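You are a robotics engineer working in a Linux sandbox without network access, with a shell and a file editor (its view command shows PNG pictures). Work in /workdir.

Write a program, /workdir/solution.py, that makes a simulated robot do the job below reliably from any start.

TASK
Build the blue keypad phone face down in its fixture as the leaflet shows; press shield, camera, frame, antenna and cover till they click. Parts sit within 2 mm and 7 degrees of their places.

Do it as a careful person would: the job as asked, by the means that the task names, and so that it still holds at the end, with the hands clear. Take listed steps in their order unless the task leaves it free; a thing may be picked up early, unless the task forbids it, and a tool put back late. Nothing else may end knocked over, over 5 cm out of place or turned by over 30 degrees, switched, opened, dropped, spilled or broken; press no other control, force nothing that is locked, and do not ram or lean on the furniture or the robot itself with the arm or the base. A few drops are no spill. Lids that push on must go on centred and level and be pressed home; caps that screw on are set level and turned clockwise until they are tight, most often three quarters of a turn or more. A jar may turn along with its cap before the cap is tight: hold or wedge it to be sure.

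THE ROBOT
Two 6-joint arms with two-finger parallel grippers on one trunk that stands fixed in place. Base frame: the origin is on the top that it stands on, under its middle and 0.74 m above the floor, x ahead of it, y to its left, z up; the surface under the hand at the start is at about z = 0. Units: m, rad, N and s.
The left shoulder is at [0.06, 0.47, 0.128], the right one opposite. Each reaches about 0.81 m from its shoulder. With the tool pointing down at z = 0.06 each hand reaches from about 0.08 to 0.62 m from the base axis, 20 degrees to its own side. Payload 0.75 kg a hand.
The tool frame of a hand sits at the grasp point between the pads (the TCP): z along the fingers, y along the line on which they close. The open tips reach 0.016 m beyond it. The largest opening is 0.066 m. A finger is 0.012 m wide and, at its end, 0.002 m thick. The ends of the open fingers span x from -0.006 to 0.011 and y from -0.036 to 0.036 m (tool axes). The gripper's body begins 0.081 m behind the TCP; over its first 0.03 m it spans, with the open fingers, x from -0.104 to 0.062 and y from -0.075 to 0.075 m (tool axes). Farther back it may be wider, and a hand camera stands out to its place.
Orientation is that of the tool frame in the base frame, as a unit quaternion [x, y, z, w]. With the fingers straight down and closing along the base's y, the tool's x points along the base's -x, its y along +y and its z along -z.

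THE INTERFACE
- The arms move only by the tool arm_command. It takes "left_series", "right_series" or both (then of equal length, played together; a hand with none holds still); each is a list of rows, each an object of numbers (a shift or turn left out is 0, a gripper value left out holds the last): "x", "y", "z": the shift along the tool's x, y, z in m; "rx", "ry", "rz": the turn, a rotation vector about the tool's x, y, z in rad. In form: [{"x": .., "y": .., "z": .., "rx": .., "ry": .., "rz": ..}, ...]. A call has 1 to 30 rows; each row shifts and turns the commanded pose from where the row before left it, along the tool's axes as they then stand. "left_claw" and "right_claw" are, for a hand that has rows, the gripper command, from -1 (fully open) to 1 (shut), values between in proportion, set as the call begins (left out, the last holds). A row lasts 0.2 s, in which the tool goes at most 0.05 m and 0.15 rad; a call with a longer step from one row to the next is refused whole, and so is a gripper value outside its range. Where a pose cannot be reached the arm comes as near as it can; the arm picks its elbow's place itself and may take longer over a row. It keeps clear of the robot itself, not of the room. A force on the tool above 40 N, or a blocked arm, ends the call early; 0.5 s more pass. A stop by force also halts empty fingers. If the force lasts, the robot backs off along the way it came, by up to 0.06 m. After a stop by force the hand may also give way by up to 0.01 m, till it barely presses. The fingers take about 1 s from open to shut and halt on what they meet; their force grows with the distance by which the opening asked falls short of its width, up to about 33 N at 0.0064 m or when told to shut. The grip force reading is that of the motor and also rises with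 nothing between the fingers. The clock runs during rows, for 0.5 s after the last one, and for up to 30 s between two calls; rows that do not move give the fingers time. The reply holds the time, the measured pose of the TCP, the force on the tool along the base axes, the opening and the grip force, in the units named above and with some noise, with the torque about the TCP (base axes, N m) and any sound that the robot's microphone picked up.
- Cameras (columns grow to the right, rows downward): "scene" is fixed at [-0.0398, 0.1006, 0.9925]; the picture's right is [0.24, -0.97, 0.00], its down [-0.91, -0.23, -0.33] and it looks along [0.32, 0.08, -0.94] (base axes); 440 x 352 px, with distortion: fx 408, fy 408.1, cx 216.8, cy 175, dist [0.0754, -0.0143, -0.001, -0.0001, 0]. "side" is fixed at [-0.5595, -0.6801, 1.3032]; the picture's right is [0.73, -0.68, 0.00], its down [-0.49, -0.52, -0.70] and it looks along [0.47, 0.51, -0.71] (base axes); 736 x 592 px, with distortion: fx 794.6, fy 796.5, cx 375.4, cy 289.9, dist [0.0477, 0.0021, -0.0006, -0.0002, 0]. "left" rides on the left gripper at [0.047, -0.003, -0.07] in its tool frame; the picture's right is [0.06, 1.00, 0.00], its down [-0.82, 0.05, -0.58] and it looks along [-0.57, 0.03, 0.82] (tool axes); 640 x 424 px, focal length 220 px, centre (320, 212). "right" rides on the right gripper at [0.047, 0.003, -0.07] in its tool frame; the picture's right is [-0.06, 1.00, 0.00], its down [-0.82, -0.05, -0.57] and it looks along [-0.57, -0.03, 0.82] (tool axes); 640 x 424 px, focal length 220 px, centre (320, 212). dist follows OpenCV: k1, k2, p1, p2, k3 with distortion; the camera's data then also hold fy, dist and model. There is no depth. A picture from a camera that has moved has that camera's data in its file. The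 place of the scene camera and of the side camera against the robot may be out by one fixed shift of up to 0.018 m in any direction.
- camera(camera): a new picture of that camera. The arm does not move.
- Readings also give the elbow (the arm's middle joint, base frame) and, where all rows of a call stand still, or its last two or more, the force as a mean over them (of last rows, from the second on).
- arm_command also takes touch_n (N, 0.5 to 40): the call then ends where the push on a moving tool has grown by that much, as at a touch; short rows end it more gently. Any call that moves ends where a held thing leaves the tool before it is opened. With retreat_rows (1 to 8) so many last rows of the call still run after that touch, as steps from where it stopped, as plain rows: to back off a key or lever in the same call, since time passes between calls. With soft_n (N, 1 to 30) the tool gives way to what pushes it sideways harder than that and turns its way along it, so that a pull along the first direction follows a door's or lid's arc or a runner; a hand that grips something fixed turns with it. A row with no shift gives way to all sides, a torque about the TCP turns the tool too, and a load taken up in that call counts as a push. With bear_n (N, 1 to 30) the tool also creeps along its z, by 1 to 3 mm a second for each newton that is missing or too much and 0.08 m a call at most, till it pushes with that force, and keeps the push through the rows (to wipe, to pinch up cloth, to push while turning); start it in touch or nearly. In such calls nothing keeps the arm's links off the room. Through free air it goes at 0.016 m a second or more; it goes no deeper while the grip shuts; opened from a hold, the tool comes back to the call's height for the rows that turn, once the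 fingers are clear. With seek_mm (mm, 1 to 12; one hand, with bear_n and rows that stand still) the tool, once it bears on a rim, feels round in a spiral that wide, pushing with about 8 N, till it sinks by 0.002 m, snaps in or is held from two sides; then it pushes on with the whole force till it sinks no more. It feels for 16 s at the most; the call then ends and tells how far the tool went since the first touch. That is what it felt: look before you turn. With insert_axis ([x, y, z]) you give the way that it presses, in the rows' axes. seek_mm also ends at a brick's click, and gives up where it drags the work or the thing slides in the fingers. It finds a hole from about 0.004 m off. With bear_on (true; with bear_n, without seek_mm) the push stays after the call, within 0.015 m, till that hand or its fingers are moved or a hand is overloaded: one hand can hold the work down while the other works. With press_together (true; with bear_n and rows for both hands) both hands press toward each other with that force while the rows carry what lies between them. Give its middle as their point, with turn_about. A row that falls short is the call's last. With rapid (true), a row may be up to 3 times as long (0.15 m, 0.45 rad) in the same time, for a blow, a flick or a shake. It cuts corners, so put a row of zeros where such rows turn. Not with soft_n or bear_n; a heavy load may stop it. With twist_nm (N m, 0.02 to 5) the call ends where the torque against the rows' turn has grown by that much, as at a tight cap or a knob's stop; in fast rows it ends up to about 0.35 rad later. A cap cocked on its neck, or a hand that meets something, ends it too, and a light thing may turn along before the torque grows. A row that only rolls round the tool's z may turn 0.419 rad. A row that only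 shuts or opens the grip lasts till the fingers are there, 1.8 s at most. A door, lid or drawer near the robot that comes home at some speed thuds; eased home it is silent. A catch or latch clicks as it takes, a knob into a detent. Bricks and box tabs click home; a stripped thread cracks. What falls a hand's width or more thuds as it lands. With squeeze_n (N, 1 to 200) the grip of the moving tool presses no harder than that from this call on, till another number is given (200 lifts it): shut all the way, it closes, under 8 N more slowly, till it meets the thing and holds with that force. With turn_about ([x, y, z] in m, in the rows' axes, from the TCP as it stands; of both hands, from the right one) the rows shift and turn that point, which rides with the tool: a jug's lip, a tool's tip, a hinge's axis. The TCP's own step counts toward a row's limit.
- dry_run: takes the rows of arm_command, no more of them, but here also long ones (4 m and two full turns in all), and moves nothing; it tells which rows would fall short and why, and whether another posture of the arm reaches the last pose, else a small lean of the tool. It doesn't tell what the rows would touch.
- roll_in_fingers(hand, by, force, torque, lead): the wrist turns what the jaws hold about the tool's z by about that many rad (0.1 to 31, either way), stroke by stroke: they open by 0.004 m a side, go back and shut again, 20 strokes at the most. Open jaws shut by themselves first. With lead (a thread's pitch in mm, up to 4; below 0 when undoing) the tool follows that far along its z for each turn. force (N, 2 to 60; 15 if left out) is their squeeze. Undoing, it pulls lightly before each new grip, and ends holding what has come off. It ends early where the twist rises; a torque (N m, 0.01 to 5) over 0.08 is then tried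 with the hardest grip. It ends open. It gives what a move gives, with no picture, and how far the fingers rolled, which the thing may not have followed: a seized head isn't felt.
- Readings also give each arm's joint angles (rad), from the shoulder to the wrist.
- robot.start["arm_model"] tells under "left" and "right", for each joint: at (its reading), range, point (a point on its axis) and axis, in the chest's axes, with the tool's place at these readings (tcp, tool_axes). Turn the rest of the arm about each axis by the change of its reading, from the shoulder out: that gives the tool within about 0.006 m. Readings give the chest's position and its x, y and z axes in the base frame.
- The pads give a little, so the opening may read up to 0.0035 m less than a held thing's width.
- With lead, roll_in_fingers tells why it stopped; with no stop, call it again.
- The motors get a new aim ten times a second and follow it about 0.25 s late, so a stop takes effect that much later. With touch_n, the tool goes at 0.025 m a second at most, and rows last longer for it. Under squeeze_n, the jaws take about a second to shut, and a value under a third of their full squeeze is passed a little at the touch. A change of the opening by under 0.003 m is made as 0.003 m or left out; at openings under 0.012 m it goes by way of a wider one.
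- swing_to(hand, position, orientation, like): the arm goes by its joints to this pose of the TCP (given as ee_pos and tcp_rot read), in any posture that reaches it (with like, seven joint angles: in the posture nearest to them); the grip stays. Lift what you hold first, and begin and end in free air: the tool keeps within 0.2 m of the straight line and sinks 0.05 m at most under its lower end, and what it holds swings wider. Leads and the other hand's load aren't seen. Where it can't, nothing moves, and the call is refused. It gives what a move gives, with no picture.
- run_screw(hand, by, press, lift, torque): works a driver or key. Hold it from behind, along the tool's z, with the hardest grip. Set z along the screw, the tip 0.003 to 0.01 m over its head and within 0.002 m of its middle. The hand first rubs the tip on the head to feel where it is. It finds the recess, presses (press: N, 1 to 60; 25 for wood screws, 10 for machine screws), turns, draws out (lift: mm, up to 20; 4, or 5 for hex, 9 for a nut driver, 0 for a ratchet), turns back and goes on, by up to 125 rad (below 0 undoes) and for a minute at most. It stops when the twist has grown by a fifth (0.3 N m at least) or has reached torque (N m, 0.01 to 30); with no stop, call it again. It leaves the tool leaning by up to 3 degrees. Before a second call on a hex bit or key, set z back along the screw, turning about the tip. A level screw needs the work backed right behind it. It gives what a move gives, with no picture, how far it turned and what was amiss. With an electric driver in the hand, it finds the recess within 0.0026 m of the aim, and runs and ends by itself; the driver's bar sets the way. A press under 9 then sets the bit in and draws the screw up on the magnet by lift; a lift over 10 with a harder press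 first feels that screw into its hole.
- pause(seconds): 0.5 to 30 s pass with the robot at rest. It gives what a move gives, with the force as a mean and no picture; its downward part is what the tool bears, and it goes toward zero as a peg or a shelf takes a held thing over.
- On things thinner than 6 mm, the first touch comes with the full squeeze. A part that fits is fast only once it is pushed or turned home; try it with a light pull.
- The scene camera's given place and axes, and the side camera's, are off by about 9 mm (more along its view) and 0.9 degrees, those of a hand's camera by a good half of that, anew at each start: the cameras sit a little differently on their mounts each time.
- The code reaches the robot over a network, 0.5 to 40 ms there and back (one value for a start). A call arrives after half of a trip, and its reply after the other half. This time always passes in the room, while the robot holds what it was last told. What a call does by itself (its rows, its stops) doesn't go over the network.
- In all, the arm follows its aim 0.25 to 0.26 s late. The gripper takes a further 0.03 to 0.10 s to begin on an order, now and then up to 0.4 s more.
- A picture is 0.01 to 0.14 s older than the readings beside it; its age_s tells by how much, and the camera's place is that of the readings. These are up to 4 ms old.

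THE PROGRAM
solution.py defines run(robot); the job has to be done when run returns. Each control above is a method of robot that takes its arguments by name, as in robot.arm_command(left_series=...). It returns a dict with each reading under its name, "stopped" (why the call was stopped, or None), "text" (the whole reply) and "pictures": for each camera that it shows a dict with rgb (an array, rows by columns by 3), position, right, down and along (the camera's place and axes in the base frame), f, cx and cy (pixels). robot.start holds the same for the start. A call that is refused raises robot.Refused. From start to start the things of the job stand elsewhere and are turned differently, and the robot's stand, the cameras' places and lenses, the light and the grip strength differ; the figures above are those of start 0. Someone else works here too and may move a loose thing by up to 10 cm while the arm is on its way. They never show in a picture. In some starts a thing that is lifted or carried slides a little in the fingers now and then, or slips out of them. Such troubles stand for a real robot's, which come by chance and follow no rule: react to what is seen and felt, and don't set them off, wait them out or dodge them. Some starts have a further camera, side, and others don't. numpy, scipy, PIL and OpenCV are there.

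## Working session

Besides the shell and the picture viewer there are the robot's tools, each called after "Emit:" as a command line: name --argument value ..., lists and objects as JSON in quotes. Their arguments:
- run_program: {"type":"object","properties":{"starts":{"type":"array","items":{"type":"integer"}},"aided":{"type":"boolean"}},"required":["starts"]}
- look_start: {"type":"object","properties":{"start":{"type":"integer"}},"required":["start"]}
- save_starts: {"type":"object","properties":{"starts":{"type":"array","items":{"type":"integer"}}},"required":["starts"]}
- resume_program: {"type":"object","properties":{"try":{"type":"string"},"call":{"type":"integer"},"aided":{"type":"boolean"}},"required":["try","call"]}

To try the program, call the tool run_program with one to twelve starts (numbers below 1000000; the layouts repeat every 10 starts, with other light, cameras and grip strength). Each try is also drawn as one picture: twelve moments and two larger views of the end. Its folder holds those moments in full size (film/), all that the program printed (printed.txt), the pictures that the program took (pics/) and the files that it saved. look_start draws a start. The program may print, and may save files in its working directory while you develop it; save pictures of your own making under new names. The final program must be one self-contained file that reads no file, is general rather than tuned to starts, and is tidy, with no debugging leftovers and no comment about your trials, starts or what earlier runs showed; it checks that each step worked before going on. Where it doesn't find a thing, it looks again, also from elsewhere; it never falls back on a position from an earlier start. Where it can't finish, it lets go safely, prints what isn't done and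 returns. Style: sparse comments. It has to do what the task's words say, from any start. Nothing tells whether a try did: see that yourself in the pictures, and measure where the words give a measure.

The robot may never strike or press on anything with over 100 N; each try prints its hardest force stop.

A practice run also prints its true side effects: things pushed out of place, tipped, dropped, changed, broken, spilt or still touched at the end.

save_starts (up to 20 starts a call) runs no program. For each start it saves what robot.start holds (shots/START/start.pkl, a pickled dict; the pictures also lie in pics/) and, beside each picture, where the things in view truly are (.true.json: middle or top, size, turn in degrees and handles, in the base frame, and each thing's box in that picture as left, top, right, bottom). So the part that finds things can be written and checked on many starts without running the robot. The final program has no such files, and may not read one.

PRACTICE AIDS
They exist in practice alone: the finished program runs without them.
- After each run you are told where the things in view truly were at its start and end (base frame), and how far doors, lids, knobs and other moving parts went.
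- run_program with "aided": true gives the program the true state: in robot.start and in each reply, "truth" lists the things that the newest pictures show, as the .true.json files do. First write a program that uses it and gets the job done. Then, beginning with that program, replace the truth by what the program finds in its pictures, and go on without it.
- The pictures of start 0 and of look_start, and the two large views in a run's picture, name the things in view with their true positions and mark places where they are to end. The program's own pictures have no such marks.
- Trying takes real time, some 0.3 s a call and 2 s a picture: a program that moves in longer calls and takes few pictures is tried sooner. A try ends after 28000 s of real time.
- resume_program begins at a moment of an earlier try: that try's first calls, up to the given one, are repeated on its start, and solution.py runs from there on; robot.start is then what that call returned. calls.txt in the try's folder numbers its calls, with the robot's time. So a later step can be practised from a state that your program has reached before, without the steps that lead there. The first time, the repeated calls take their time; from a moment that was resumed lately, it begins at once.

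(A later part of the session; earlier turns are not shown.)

```bash
cd /workdir; sed -n 420,540p src/g_task.py; cat src/a_geometry.py src/b_world.py
```

```text
    def touch(self, part, x, y):
        """Sets the shut fingertips down on the part; gives their pose on it."""
        arm, points = self.left, part.shape.surface
        spot = frame(x, y, points[(np.abs(points[:, :2] - (x, y)) < (5, 2)).all(1), 2].max())
        over = lambda height: frame(*(part.pose() @ spot)[:3, 3] + (0, 0, height), heading(part.pose()))
        arm.grip(0)
        arm.travel(over(16))
        arm.approach(lambda: over(0), 5, lambda: self.update(arm.picture()), 1.2, 2)
        return over(0)

    def nudge(self, part):
        """Drags a part that rides on its guides to its seat, aiming beyond it as the soft arm stays behind."""
        arm, home = self.left, self.home(part)
        tips = self.touch(part, 0, 0)
        way = (home - part.pose())[:2, 3]
        goal = frame(*tips[:2, 3] + way * (1 + 3 / max(norm(way), 0.6)), tips[2, 3] - 1, heading(home))
        arm.push(6)
        arm.go(goal, step=1, force=6)
        arm.go(raised(goal, 4), raised(goal, 22), step=8)
        part.put(*self.seat_of(part), np.zeros(6))
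        part.loosen_by(1, 1, 0.5, 1, 1, 2)

    def press(self, part):
        """Presses ever harder with the shut fingers till the part clicks."""
        arm = self.left
        for point in (part.kind.press * 2)[:3]:
            tips = self.touch(part, *point)
            for force in (8, 14, 20, 26, 32):
                if self.clicked() or not arm.push(force) or arm.tips()[2, 3] < tips[2, 3] - 4:
                    break
            arm.go(tips, raised(tips, 22), step=8)
            if self.clicked():
                return True
        return False

    def clicked(self):
        return self.left.clicks > 0

    def carry(self, part):
        grasp, tumbled = self.choose(part), not part.upright()
        self.pick(part, grasp)
        self.left.clicks = 0
        self.place(grasp)
        if tumbled:
            self.seek(part)

    def install(self, part):
        part.placed, self.left.clicks, nudges = False, 0, 0
        for _ in range(14):
            off = six(inv(self.home(part)) @ part.pose())
            if part.kind.holder in self.parts:
                holder = self.parts[part.kind.holder]
                holder.loosen_by(*holder.kind.play * np.array([1, 1, 0, 0, 0, 0.7]))
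            try:
                if part.kind.press and self.clicked():
                    part.put(self.seat_of(part)[0], frame(*part.kind.seat), np.zeros(6))
                    part.loosen_by(0.3, 0.3, 0.3, 0.2, 0.2, 0.3)
                    part.placed = True
                elif part.lies_at(self.home(part)):
                    if self.seated(part, -0.05 if nudges < 2 else 0.06):
                        part.placed = not part.kind.press
                        if part.kind.press and not self.press(part):
                            self.carry(part)
                elif norm(off[:2]) < 5 and norm(off[3:]) < 35 and nudges < 3 and not part.kind.centred:
                    nudges += 1
                    self.nudge(part)
                else:
                    nudges = 0
                    self.carry(part)
            except Mishap as mishap:
                print(f'{mishap}: looking for it')
                self.left.held = self.right.held = None
                part.mishaps += 1
                self.seek(part)
            if part.placed:
                return
        raise Trouble(f'the {part.kind.name} could not be seated')

    def build(self):
        for part in self.parts.values():
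            under = [self.parts[name] for name in part.kind.hides]
            for other in under:
                if not other.kind.press:
                    self.install(other)
            self.install(part)
            self.covered.update(under)

    def withdraw(self):
        """Sets down what a hand still holds, and takes both hands clear."""
        for arm in (self.left, self.right):
            if arm.held:
                height, arm.held = arm.held.pose()[2, 3], None
                arm.send([dict(z=0.002)] * max(int(height / 2), 1), touch_n=6)
                arm.grip(66)
            arm.park()
            arm.grip(66)


def run(robot):
    job = Job(robot)
    try:
        job.begin()
        job.build()
    except Exception as trouble:
        print(f'Stopped: {trouble}.')
    try:
        job.withdraw()
    except (Trouble, robot.Refused) as trouble:
        print(f'The hands could not be taken clear: {trouble}.')
    missing = [name for name, part in job.parts.items() if not part.placed]
    print('Not fitted: ' + ', '.join(missing) + '.' if missing else 'The phone is built.')
"""Builds the keypad phone in its fixture. Lengths are in mm; a part's x axis points to the phone's top."""
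from contextlib import suppress
from dataclasses import dataclass, replace
from functools import cached_property
from itertools import product

import cv2
import numpy as np
from numpy.linalg import inv, norm
from scipy.linalg import block_diag
from scipy.spatial.transform import Rotation


# ---------------------------------------------------------------- geometry

def twist(v):
    T = np.eye(4)
    T[:3, :3] = cv2.Rodrigues(np.array(v[3:], float))[0]
    T[:3, 3] = v[:3]
    return T


def untwist(T):
    return np.r_[T[:3, 3], Rotation.from_matrix(T[:3, :3]).as_rotvec()]


def frame(x=0.0, y=0.0, z=0.0, yaw=0.0):
    return twist((x, y, z, 0, 0, np.radians(yaw)))


def tilted(pitch, roll=0.0):
    return twist((0, 0, 0, 0, -np.radians(pitch), 0)) @ twist((0, 0, 0, np.radians(roll), 0, 0))


DOWN = np.diag([-1.0, 1, -1, 1])
DEGREES = np.r_[1, 1, 1, [np.pi / 180] * 3]


def six(T):
    return untwist(T) / DEGREES


def moved(T, points):
    return np.asarray(points, float) @ T[:3, :3].T + T[:3, 3]


def heading(T):
    return np.degrees(np.arctan2(T[1, 0], T[0, 0]))


def wrapped(angle, period=360):
    return (angle + period / 2) % period - period / 2


def lean(T):
    return np.degrees(np.arccos(np.clip(T[2, 2], -1, 1)))


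def adjoint(T):
    A = np.zeros((6, 6))
    A[:3, :3] = A[3:, 3:] = T[:3, :3]
    A[:3, 3:] = np.cross(T[:3, 3], T[:3, :3].T).T
    return A


def forward(side, q):
    """The tool's pose and the joints' screws; side is 1 for the left arm and -1 for the right."""
    roll, bend = np.array([0.0, 0, -side]), np.array([0.0, 1, 0])
    links = [(0, 0, roll), (0, 0, bend), (60, 300, bend), (0, 300, roll), (0, 0, bend), (0, 0, roll)]
    T, screws = frame(60, 470 * side, 128.2), []
    for (x, z, axis), angle in zip(links, q):
        T = T @ twist((x, 0, z, *(axis * angle)))
        axis = T[:3, :3] @ axis
        screws.append(np.r_[np.cross(T[:3, 3], axis), axis])
    return T @ frame(z=199.7), np.array(screws).T


def inverse(side, T):
    """Joint angles for a tool pose, or for the nearest one where it lies out of reach."""
    x, y, z = T[:3, 3] - 199.7 * T[:3, 2] - (60, 470 * side, 128.2)
    upper, kink = np.hypot(300, 60), np.arctan2(60, 300)
    elbow = np.arccos(np.clip((x * x + y * y + z * z - upper ** 2 - 300 ** 2) / (600 * upper), -1, 1))
    shoulder = np.arctan2(np.hypot(x, y), z) - np.arctan2(300 * np.sin(elbow), upper + 300 * np.cos(elbow))
    waist = np.arctan2(y, x)
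    M = (frame(yaw=np.degrees(waist)) @ twist((0, 0, 0, 0, shoulder + elbow, 0)))[:3, :3].T @ T[:3, :3]
    return np.array([-side * waist, shoulder - kink, elbow + kink, -side * np.arctan2(M[1, 2], M[0, 2]),
                     np.arccos(min(M[2, 2], 1)), -side * np.arctan2(M[2, 1], -M[2, 0])])


# ---------------------------------------------------------------- what is known, as one Kalman filter

class World:
    def __init__(self):
        self.bodies, self.P = [], np.zeros((0, 0))

    def shift(self, step):
        for body in self.bodies:
            body.shift(step[body.slot])

    def snapshot(self):
        return [(body.parent, body.state.copy()) for body in self.bodies], self.P.copy()

    def restore(self, snapshot):
        for body, (parent, state) in zip(self.bodies, snapshot[0]):
            body.parent, body.state = parent, state.copy()
        self.P = snapshot[1].copy()

    def best(self, trial, options):
        """Runs the trial on each option from the same knowledge, keeps the outcome that scores best and gives its score."""
        before, results = self.snapshot(), []
        for option in options:
            self.restore(before)
            results.append((trial(*option), self.snapshot()))
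        score, outcome = max(results, key=lambda result: result[0], default=(0, before))
        self.restore(outcome)
        return score

    def measure(self, H, surprise, sigma):
        gain = self.P @ H.T @ inv(H @ self.P @ H.T + np.diag(np.square(sigma)))
        self.P = self.P - gain @ H @ self.P
        self.shift(gain @ surprise)


class Body:
    """A pose in its parent's frame, uncertain by sigma (mm and degrees along its own axes)."""

    def __init__(self, world, parent, state, sigma, shape=None):
        self.world, self.parent, self.state, self.shape, self.sigma = world, parent, state, shape, sigma
        self.slot = slice(len(world.P), len(world.P) + 6)
        self.match, self.seen = 0.0, 0
        world.bodies.append(self)
        world.P = block_diag(world.P, np.zeros((6, 6)))
        self.loosen(sigma)

    def local(self):
        return self.state, adjoint(self.state)

    def shift(self, step):
        self.state = self.state @ twist(step)

    def pose(self):
        return self.parent.pose() @ self.local()[0] if self.parent else self.local()[0]

    def screws(self):
        if self.parent:
            J, above = self.parent.screws(), adjoint(self.parent.pose())
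        else:
            J, above = np.zeros((6, len(self.world.P))), np.eye(6)
        J[:, self.slot] = above @ self.local()[1]
        return J

    def against(self, other):
        """How the filter's state moves this body against another, along its own axes."""
        return adjoint(inv(self.pose())) @ (self.screws() - (other.screws() if other else 0))

    def doubt(self, other):
        G = self.against(other)
        return np.sqrt(np.maximum(np.diag(G @ self.world.P @ G.T), 0)) / DEGREES

    def loosen(self, sigma, axes=np.eye(6)):
        spread = axes * DEGREES * sigma
        self.world.P[self.slot, self.slot] += spread @ spread.T

    def put(self, parent, state, sigma):
        self.parent, self.state = parent, state
        self.world.P[self.slot] = self.world.P[:, self.slot] = 0
        self.loosen(sigma)

    def attach(self, parent):
        F = np.eye(len(self.world.P))
        F[self.slot] = self.against(parent)
        self.world.P = F @ self.world.P @ F.T
        self.parent, self.state = parent, inv(parent.pose()) @ self.pose() if parent else self.pose()

    def turn(self, yaw):
        F = np.eye(len(self.world.P))
        F[self.slot, self.slot] = adjoint(frame(yaw=-yaw))
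        self.state, self.world.P = self.state @ frame(yaw=yaw), F @ self.world.P @ F.T

    def fade(self, keep):
        self.state = twist(keep * untwist(self.state))
        self.world.P[self.slot] *= keep
        self.world.P[:, self.slot] *= keep
        self.loosen(np.sqrt(1 - keep ** 2) * np.array(self.sigma))


class Linkage(Body):
    """An arm at its joint readings; its state is the errors of those readings."""

    def __init__(self, world, base, side):
        super().__init__(world, base, np.zeros(6), (0.005, 0.015, 0.015, 1.5, 2.5, 4))
        self.side, self.readings, self.cached = side, np.zeros(6), (None, None)

    def local(self):
        q = self.readings + self.state
        if not np.array_equal(q, self.cached[0]):
            self.cached = q, forward(self.side, q)
        return self.cached[1]

    def shift(self, step):
        self.state = self.state + step
```

```bash
cd /workdir; cat src/c_shapes.py src/d_models.py
```

```text
# ---------------------------------------------------------------- shapes

def rect(x, y, w, h, r=0.0):
    n = 1 if r == 0 else 3 if r < 1.6 else 7
    points = []
    for k, (sx, sy) in enumerate([(1, 1), (-1, 1), (-1, -1), (1, -1)]):
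        for a in np.linspace(k * np.pi / 2, (k + 1) * np.pi / 2, n):
            points.append((x + sx * (w / 2 - r) + r * np.cos(a), y + sy * (h / 2 - r) + r * np.sin(a)))
    return np.array(points)


def disc(x, y, d):
    a = np.linspace(0, 2 * np.pi, 24 if d > 5 else 12, endpoint=False)
    return np.c_[x + d / 2 * np.cos(a), y + d / 2 * np.sin(a)]


def prism(outline, z0, z1, colour, holes=(), side=0.5, shiny=False):
    side = np.multiply(colour, side) if np.isscalar(side) else side
    return [([np.asarray(outline, float)] + [h[::-1] for h in holes], z0, z1, tuple(map(float, colour)),
             tuple(map(float, side)), shiny)]


def paint(outline, z, colour, shiny=False):
    return prism(outline, z + 0.01, z + 0.01, colour, shiny=shiny)


class Shape:
    """Upright prisms, cut into layers that are painted from the lowest up."""

    def __init__(self, prisms):
        self.layers, corners, following, n = [], [], [], 0
        for loops, z0, z1, colour, side, shiny in prisms:
            ends = np.cumsum([0] + [len(l) for l in loops])
            xy = np.vstack(loops)
            step = np.concatenate([np.roll(np.arange(a, b), -1) for a, b in zip(ends, ends[1:])])
            cuts = np.linspace(z0, z1, 1 + max(1, int(np.ceil((z1 - z0) / 2.6))))
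            for lo, hi in zip(cuts, cuts[1:]):
                corners.append(np.c_[xy, np.full(len(xy), lo), np.full(len(xy), hi)])
                following.append(step + n)
                self.layers.append((hi, n + ends, colour, hi > lo and side, hi == z1, z0 == lo < hi, shiny))
                n += len(xy)
        corners = np.vstack(corners)
        self.low, self.high, self.next = corners[:, :3], corners[:, [0, 1, 3]], np.concatenate(following)
        edge = self.low[self.next] - self.low
        self.outward = np.c_[edge[:, 1], -edge[:, 0], np.zeros(n)] / (norm(edge, axis=1)[:, None] + 1e-9)
        self.half, self.top = np.abs(self.low[:, :2]).max(0), self.high[:, 2].max()
        self.radius, self.corners = norm(self.low[:, :2], axis=1).max(), np.vstack([self.low, self.high])

    def faces(self, eye, up, low, high):
        """For each layer its nearness to the eye, height, gloss and visible polygons, from the projected corners."""
        quads = np.stack([low, low[self.next], high[self.next], high], 1)
        facing, lit = ((eye - self.low) * self.outward).sum(1) > 0, self.outward @ up > 0.6
        for z, ends, colour, side, top, bottom, shiny in self.layers:
            mine = slice(ends[0], ends[-1])
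            walls = [(facing[mine] & lit[mine], colour), (facing[mine] & ~lit[mine], side)] if side else []
            polygons = [(quads[mine][shown], shade) for shown, shade in walls if shown.any()]
            if top if eye[2] > z else bottom:
                loops = np.split((high if eye[2] > z else low)[mine], ends[1:-1] - ends[0])
                polygons.append((loops, colour if abs(up[2]) > 0.6 else tuple(0.55 * value for value in colour)))
            yield abs(eye[2]) - abs(eye[2] - z), z, shiny, polygons

    @cached_property
    def surface(self):
        """Points on the upper faces, half a millimetre apart."""
        half = int(2 * self.radius) + 2
        heights = np.full((2 * half + 1,) * 2, -np.inf, np.float32)
        for z, ends, _, _, top, *_ in sorted(self.layers, key=lambda layer: layer[0]):
            if top:
                corners = np.int32((2 * self.high[ends[0]:ends[-1], :2] + half) * 16)
                cv2.fillPoly(heights, np.split(corners, ends[1:-1] - ends[0]), float(z), shift=4)
        v, u = np.nonzero(np.isfinite(heights))
        return np.c_[(u - half) / 2, (v - half) / 2, heights[v, u]]


# ---------------------------------------------------------------- the kit

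BOARD, BLUE, STEEL, GOLD = (200, 185, 155), (52, 70, 112), (170, 160, 150), (215, 165, 80)
MAT, PLATE = (60, 120, 135), (150, 140, 135)
GREY, BLACK, WHITE, ORANGE = (80, 79, 80), (30, 28, 28), (225, 215, 200), (215, 110, 45)
CASE = rect(0, 0, 134, 56, 7)
CAVITY = rect(0, 0, 130.8, 52.8, 5.4)
BOARDS = {'large': (170, 336), 'small': (190, 276)}


def brackets(x, y, w, h, long_x, long_y, thick, z0, z1, colour, side=1.0, inset=0.0):
    out = []
    for sx in (-1, 1):
        for sy in (-1, 1):
            out += prism(rect(x + sx * (w - long_x) / 2, y + sy * (h + thick + inset) / 2, long_x, thick - inset), z0, z1, colour, side=side)
            out += prism(rect(x + sx * (w + thick + inset) / 2, y + sy * (h - long_y) / 2, thick - inset, long_y), z0, z1, colour, side=side)
    return out


def fixture_model():
    out = prism(rect(0, 0, 182, 90.8, 6), -6, 0, PLATE, shiny=True) + paint([(89.9, 0), (77, 11), (77, -11)], 0, (190, 60, 50))
    out += brackets(0, 0, 134.8, 56.8, 22, 22, 5.9, 0, 2.45, np.multiply(ORANGE, 0.8), 0.7)
    out += brackets(0, 0, 134.8, 56.8, 22, 22, 5.9, 2.45, 4.9, ORANGE, 0.75, 1.7)
    for x in (-83, 83):
        for y in (-37.1, 37.1):
            out += prism(disc(x, y, 7.7), 0, 0.8, (185, 175, 165), shiny=True)
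    return out


def shell_model():
    dark = np.multiply(BLUE, 0.4)
    out = prism(CASE, 0, 1.5, np.multiply(BLUE, 0.7), [rect(-26, 0, 51, 41)], 0.7) + prism(CASE, 1.5, 7.1, BLUE, [CAVITY])
    out += paint(rect(30, 0, 40, 32), 1.5, (95, 100, 95))
    for x, pin in ((-59.5, 16.5), (58, -16.5)):
        out += prism(disc(x, pin, 5.6), 1.5, 5.6, BLUE) + prism(disc(x, -pin, 5.6), 1.5, 5.6, BLUE)
        out += prism(disc(x, pin, 2.6), 5.6, 8.9, np.multiply(BLUE, 0.8))
    for x, w, h, long_x, long_y in ((30, 44.7, 36.7, 7, 7), (58.9, 8.7, 16.7, 4.35, 3), (-59.8, 7.7, 12.7, 3.85, 3)):
        out += brackets(x, 0, w, h, long_x, long_y, 1.1, 1.5, 2.7, dark)
    return out


def main_board_model():
    out = prism(rect(0, 0, 126, 44, 3), 0, 1, (45, 110, 60), [disc(58, -16.5, 3.5), disc(-59.5, 16.5, 3.5)])
    for x, w, h, top in ((-38, 17, 20, 3), (-17, 17, 20, 3), (-59.6, 6, 8, 3.7)):
        out += prism(rect(x, 0, w, h), 1, top, STEEL)
    out += prism(rect(13, 3, 10.5, 10.5), 1, 2.3, (70, 62, 62)) + prism(rect(22, -6, 6, 8), 1, 2.3, (70, 62, 62))
    return out + brackets(16, 0, 27.6, 31.6, 6, 6, 0.8, 1, 3.3, STEEL, 0.6) + brackets(49, 0, 13, 13, 4, 4, 0.8, 1, 3.7, BLACK, 0.6)


def inner_frame_model():
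    dark = np.multiply(GREY, 0.6)
    out = prism(CASE, 0, 5.6, GREY, [CAVITY]) + prism(CASE, 5.6, 6.8, GREY, [rect(49, 0, 13.8, 13.8)])
    out += prism(CASE, 6.8, 8.5, GREY, [CAVITY]) + paint(rect(-17, 0, 52, 30, 1), 6.8, WHITE)
    for x, y, w, h, long_x, long_y, top in ((-17, 0, 60.7, 40.7, 9, 9, 9.5), (-56.5, 0, 11.6, 42.6, 5.8, 4, 9.1),
                                            (58, 16, 8.7, 12.7, 4.35, 3, 8.5)):
        out += brackets(x, y, w, h, long_x, long_y, 0.9, 6.8, top, dark)
    for y, d in ((-12.5, 20.8), (14, 12.8)):
        out += prism(disc(29, y, d + 1.6), 6.8, 9.4, dark, [disc(29, y, d)], 1)
    for y in (-4, 0, 4):
        out += prism(rect(14.1, y, 1.6, 2.4), 6.8, 9.8, GOLD)
    return out


def cover_model():
    out = prism(CASE, 0, 8.8, BLUE) + prism(rect(0, 0, 133, 55, 6.5), 8.8, 9.4, BLUE, side=1)
    out += paint(disc(49, 0, 12), 9.4, WHITE) + paint(disc(49, 0, 8.7), 9.41, BLACK)
    for k in range(-2, 3):
        out += paint(rect(29 + 3 * k, -12.5, 1.2, 14 - 2 * abs(k)), 9.4, (55, 55, 60))
    return out


def display_model():
    out = prism(rect(0, 0, 44, 36, 1), 0, 4, (175, 170, 165), side=0.75, shiny=True)
    out += paint(rect(-16.7, 0, 8.6, 22), 4, (225, 140, 35)) + paint(rect(3, 0, 23.4, 13.8), 4, WHITE, True)
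    return out + paint(rect(2.7, 0.6, 16.8, 6.6), 4.01, (125, 118, 105))


def key_sheet_model():
    out = prism(rect(0, 0, 55, 45, 2), 1.8, 5.5, WHITE, side=0.7, shiny=True) + paint(disc(19.7, 0, 10.9), 5.5, (115, 112, 112))
    for x in -19.95 + 9.56 * np.arange(4):
        for y in (-12.45, 0, 12.45):
            out += paint(disc(x, y, 6.8), 5.5, (150, 145, 142))
    return out


def padded_model(w, h, colour):
    out = prism(rect(0, 0, w, h, 1.4), 0, 3.8, colour, side=0.7, shiny=True)
    return out + paint(rect(0, h / 4, 1.8, 1.8), 3.8, GOLD) + paint(rect(0, -h / 4, 1.8, 1.8), 3.8, GOLD)


def shield_model():
    out = prism(rect(0, 0, 26, 30, 0.8), 0, 3, (165, 155, 145), side=0.7, shiny=True)
    return out + [dot for x in (-8, 0, 8) for y in (-10, 0, 10) for dot in paint(disc(x, y, 1.3), 3, BLACK)]


def camera_model():
    out = prism(rect(0, 0, 12, 12, 0.8), 0, 6.7, (100, 93, 88), side=0.55, shiny=True) + paint(rect(0, 0, 12, 12, 0.8), 6.7, BLACK, True)
    out += prism(disc(0, 0, 7.6), 6.7, 10.3, (55, 53, 53), side=0.55, shiny=True)
    return out + paint(disc(0, 0, 4.7), 10.3, (48, 58, 115))


def torch_model():
    return prism(rect(0, 0, 8, 12, 1), 0, 6, WHITE, side=0.65, shiny=True) + paint(disc(0, 0, 5), 6, (230, 195, 60))


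def motor_model():
    return prism(disc(0, 0, 12), 0, 5.1, STEEL, side=0.6, shiny=True) + paint(disc(0, 0, 9), 5.1, (55, 95, 150))


def ringer_model():
    out = prism(disc(0, 0, 20), 0, 5.8, (55, 52, 52), side=0.7) + paint(disc(0, 0, 17), 5.8, (130, 128, 128))
    return out + paint(disc(0, 0, 8), 5.81, (175, 168, 158), True)


def battery_model():
    return prism(rect(0, 0, 60, 40, 1.4), 0, 7, WHITE, side=0.6) + paint(rect(27.6, 0, 4.75, 39.6), 7, (70, 65, 62))


def antenna_model():
    out, turns = prism(rect(0, 0, 11, 42, 1.7), 0, 5.8, (165, 45, 35), side=0.6), (18.2, 8.1, 0, -8.1, -18.2)
    for y in turns:
        out += paint(rect(0, y, 7.4, 1.4), 5.8, GOLD)
    for x, a, b in zip((3, -3, 3, -3), turns, turns[1:]):
        out += paint(rect(x, (a + b) / 2, 1.4, a - b), 5.8, GOLD)
    return out


def shifted(prisms, x, y, z, yaw):
    T = frame(x, y, z, yaw)
    return [([loop @ T[:2, :2].T + (x, y) for loop in loops], z0 + z, z1 + z, *rest) for loops, z0, z1, *rest in prisms]


@dataclass
class Kind:
    name: str
    model: list
    board: str          # the board that it comes on
    stored: tuple       # x, y, z and turn on that board
    stand: tuple        # size of the block under it there
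    holder: str
    seat: tuple         # x, y, z in the holder
    grips: list         # x, height and turn of the fingertips on the part, and their lowest z in the holder
    turns: int = 1      # in how many turns it looks the same; 0 if round
    press: tuple = ()   # the points to press on till it clicks
    hides: tuple = ()   # the parts that it covers for good
    play: float = 0     # how far it may be jogged in its seat while it takes other parts
    centred: tuple = () # a point that has to lie exactly, for the next parts to pass over it


def along_case(height):
    return [(x, height, 0, 0) for x in (0, 18, -18, 35, -35)]


KIT = [
    Kind('front shell', shell_model(), 'large', (0, -126, 7, 2), (120, 48), 'fixture', (0, 0, 0), along_case(2.5), play=0.1),
    Kind('display', display_model(), 'small', (-52, -102, 7, 3), (31.7, 23.5), 'front shell', (30, 0, 1.5), [(0, 1.2, 0, 1.8)]),
    Kind('key sheet', key_sheet_model(), 'small', (40, -102, 7, -3), (41, 30.5), 'front shell', (-26, 0, -0.2),
         [(0, 2.6, 90, 3.7), (0, 3.2, 0, 7.6)]),
    Kind('microphone', padded_model(7, 12, (65, 135, 65)), 'small', (-22, -34, 7, 0), (5.9, 8.8), 'front shell',
         (-59.8, 0, 1.5), [(2.2, 1.8, 0, 5.5)], 2),
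    Kind('earpiece', padded_model(8, 16, (60, 57, 58)), 'small', (-66, -34, 7, 0), (6.7, 10.8), 'front shell',
         (58.9, 0, 1.5), [(-2.2, 1.8, 0, 5.5)], 2),
    Kind('main board', main_board_model(), 'large', (0, -42, 7, -2), (100, 26.5), 'front shell', (0, 0, 6),
         [(8.5, -1.2, 0, 7.2), (-17, 1.3, 0, 0)], hides=('display', 'key sheet', 'microphone', 'earpiece'),
         play=0.6, centred=(49, 0, 0)),
    Kind('shield', shield_model(), 'small', (28, -34, 7, 4), (17.6, 19.6), 'main board', (16, 0, 1.1), [(0, 0.9, 0, 1)], 2,
         [(0, 0)]),
    Kind('camera', camera_model(), 'small', (76, -34, 7, 0), (10, 10), 'main board', (49, 0, 1.1), [(0, 3, 0, 3.7)], 4,
         [(0, 0)]),
    Kind('inner frame', inner_frame_model(), 'large', (0, 42, 0, 1), None, 'front shell', (0, 0, 6.3), along_case(2.8), 1,
         [(0, 0), (-40, 0), (36, 2)], ('main board', 'shield')),
    Kind('torch', torch_model(), 'small', (44, 26, 7, 0), (7, 9), 'inner frame', (58, 16, 6.8), [(0, 2.5, 0, 8.5)], 2),
    Kind('motor', motor_model(), 'small', (-6, 26, 7, 0), (8, 8), 'inner frame', (29, 14, 6.8), [(0, 2.4, 0, 9.4)], 0),
    Kind('ringer', ringer_model(), 'small', (-62, 26, 7, 0), (12.8, 12.8), 'inner frame', (29, -12.5, 6.8), [(0, 2.6, 0, 9.4)], 0),
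    Kind('battery', battery_model(), 'small', (26, 96, 7, 3), (43, 27.5), 'inner frame', (-17, 0, 6.8), [(0, 2.2, 0, 6.8)]),
    Kind('antenna', antenna_model(), 'small', (-62, 96, 7, -3), (9, 31), 'inner frame', (-56.5, 0, 6.8), [(0, 2.5, 0, 9.1)], 2,
         [(0, 0)]),
    Kind('back cover', cover_model(), 'large', (0, 126, 0, -1), None, 'inner frame', (0, 0, 7.2), along_case(3), 1,
         [(0, 0), (-40, 0), (36, 0)], ('torch', 'motor', 'ringer', 'battery', 'antenna')),
]


def stands_model(board):
    return [block for kind in KIT if kind.board == board and kind.stand
            for block in prism(rect(*kind.stored[:2], *kind.stand), 0, 7, np.multiply(BOARD, 0.87), side=0.3)]


def stocked_model(board):
    return [layer for kind in KIT if kind.board == board for layer in shifted(kind.model, *kind.stored)]
```

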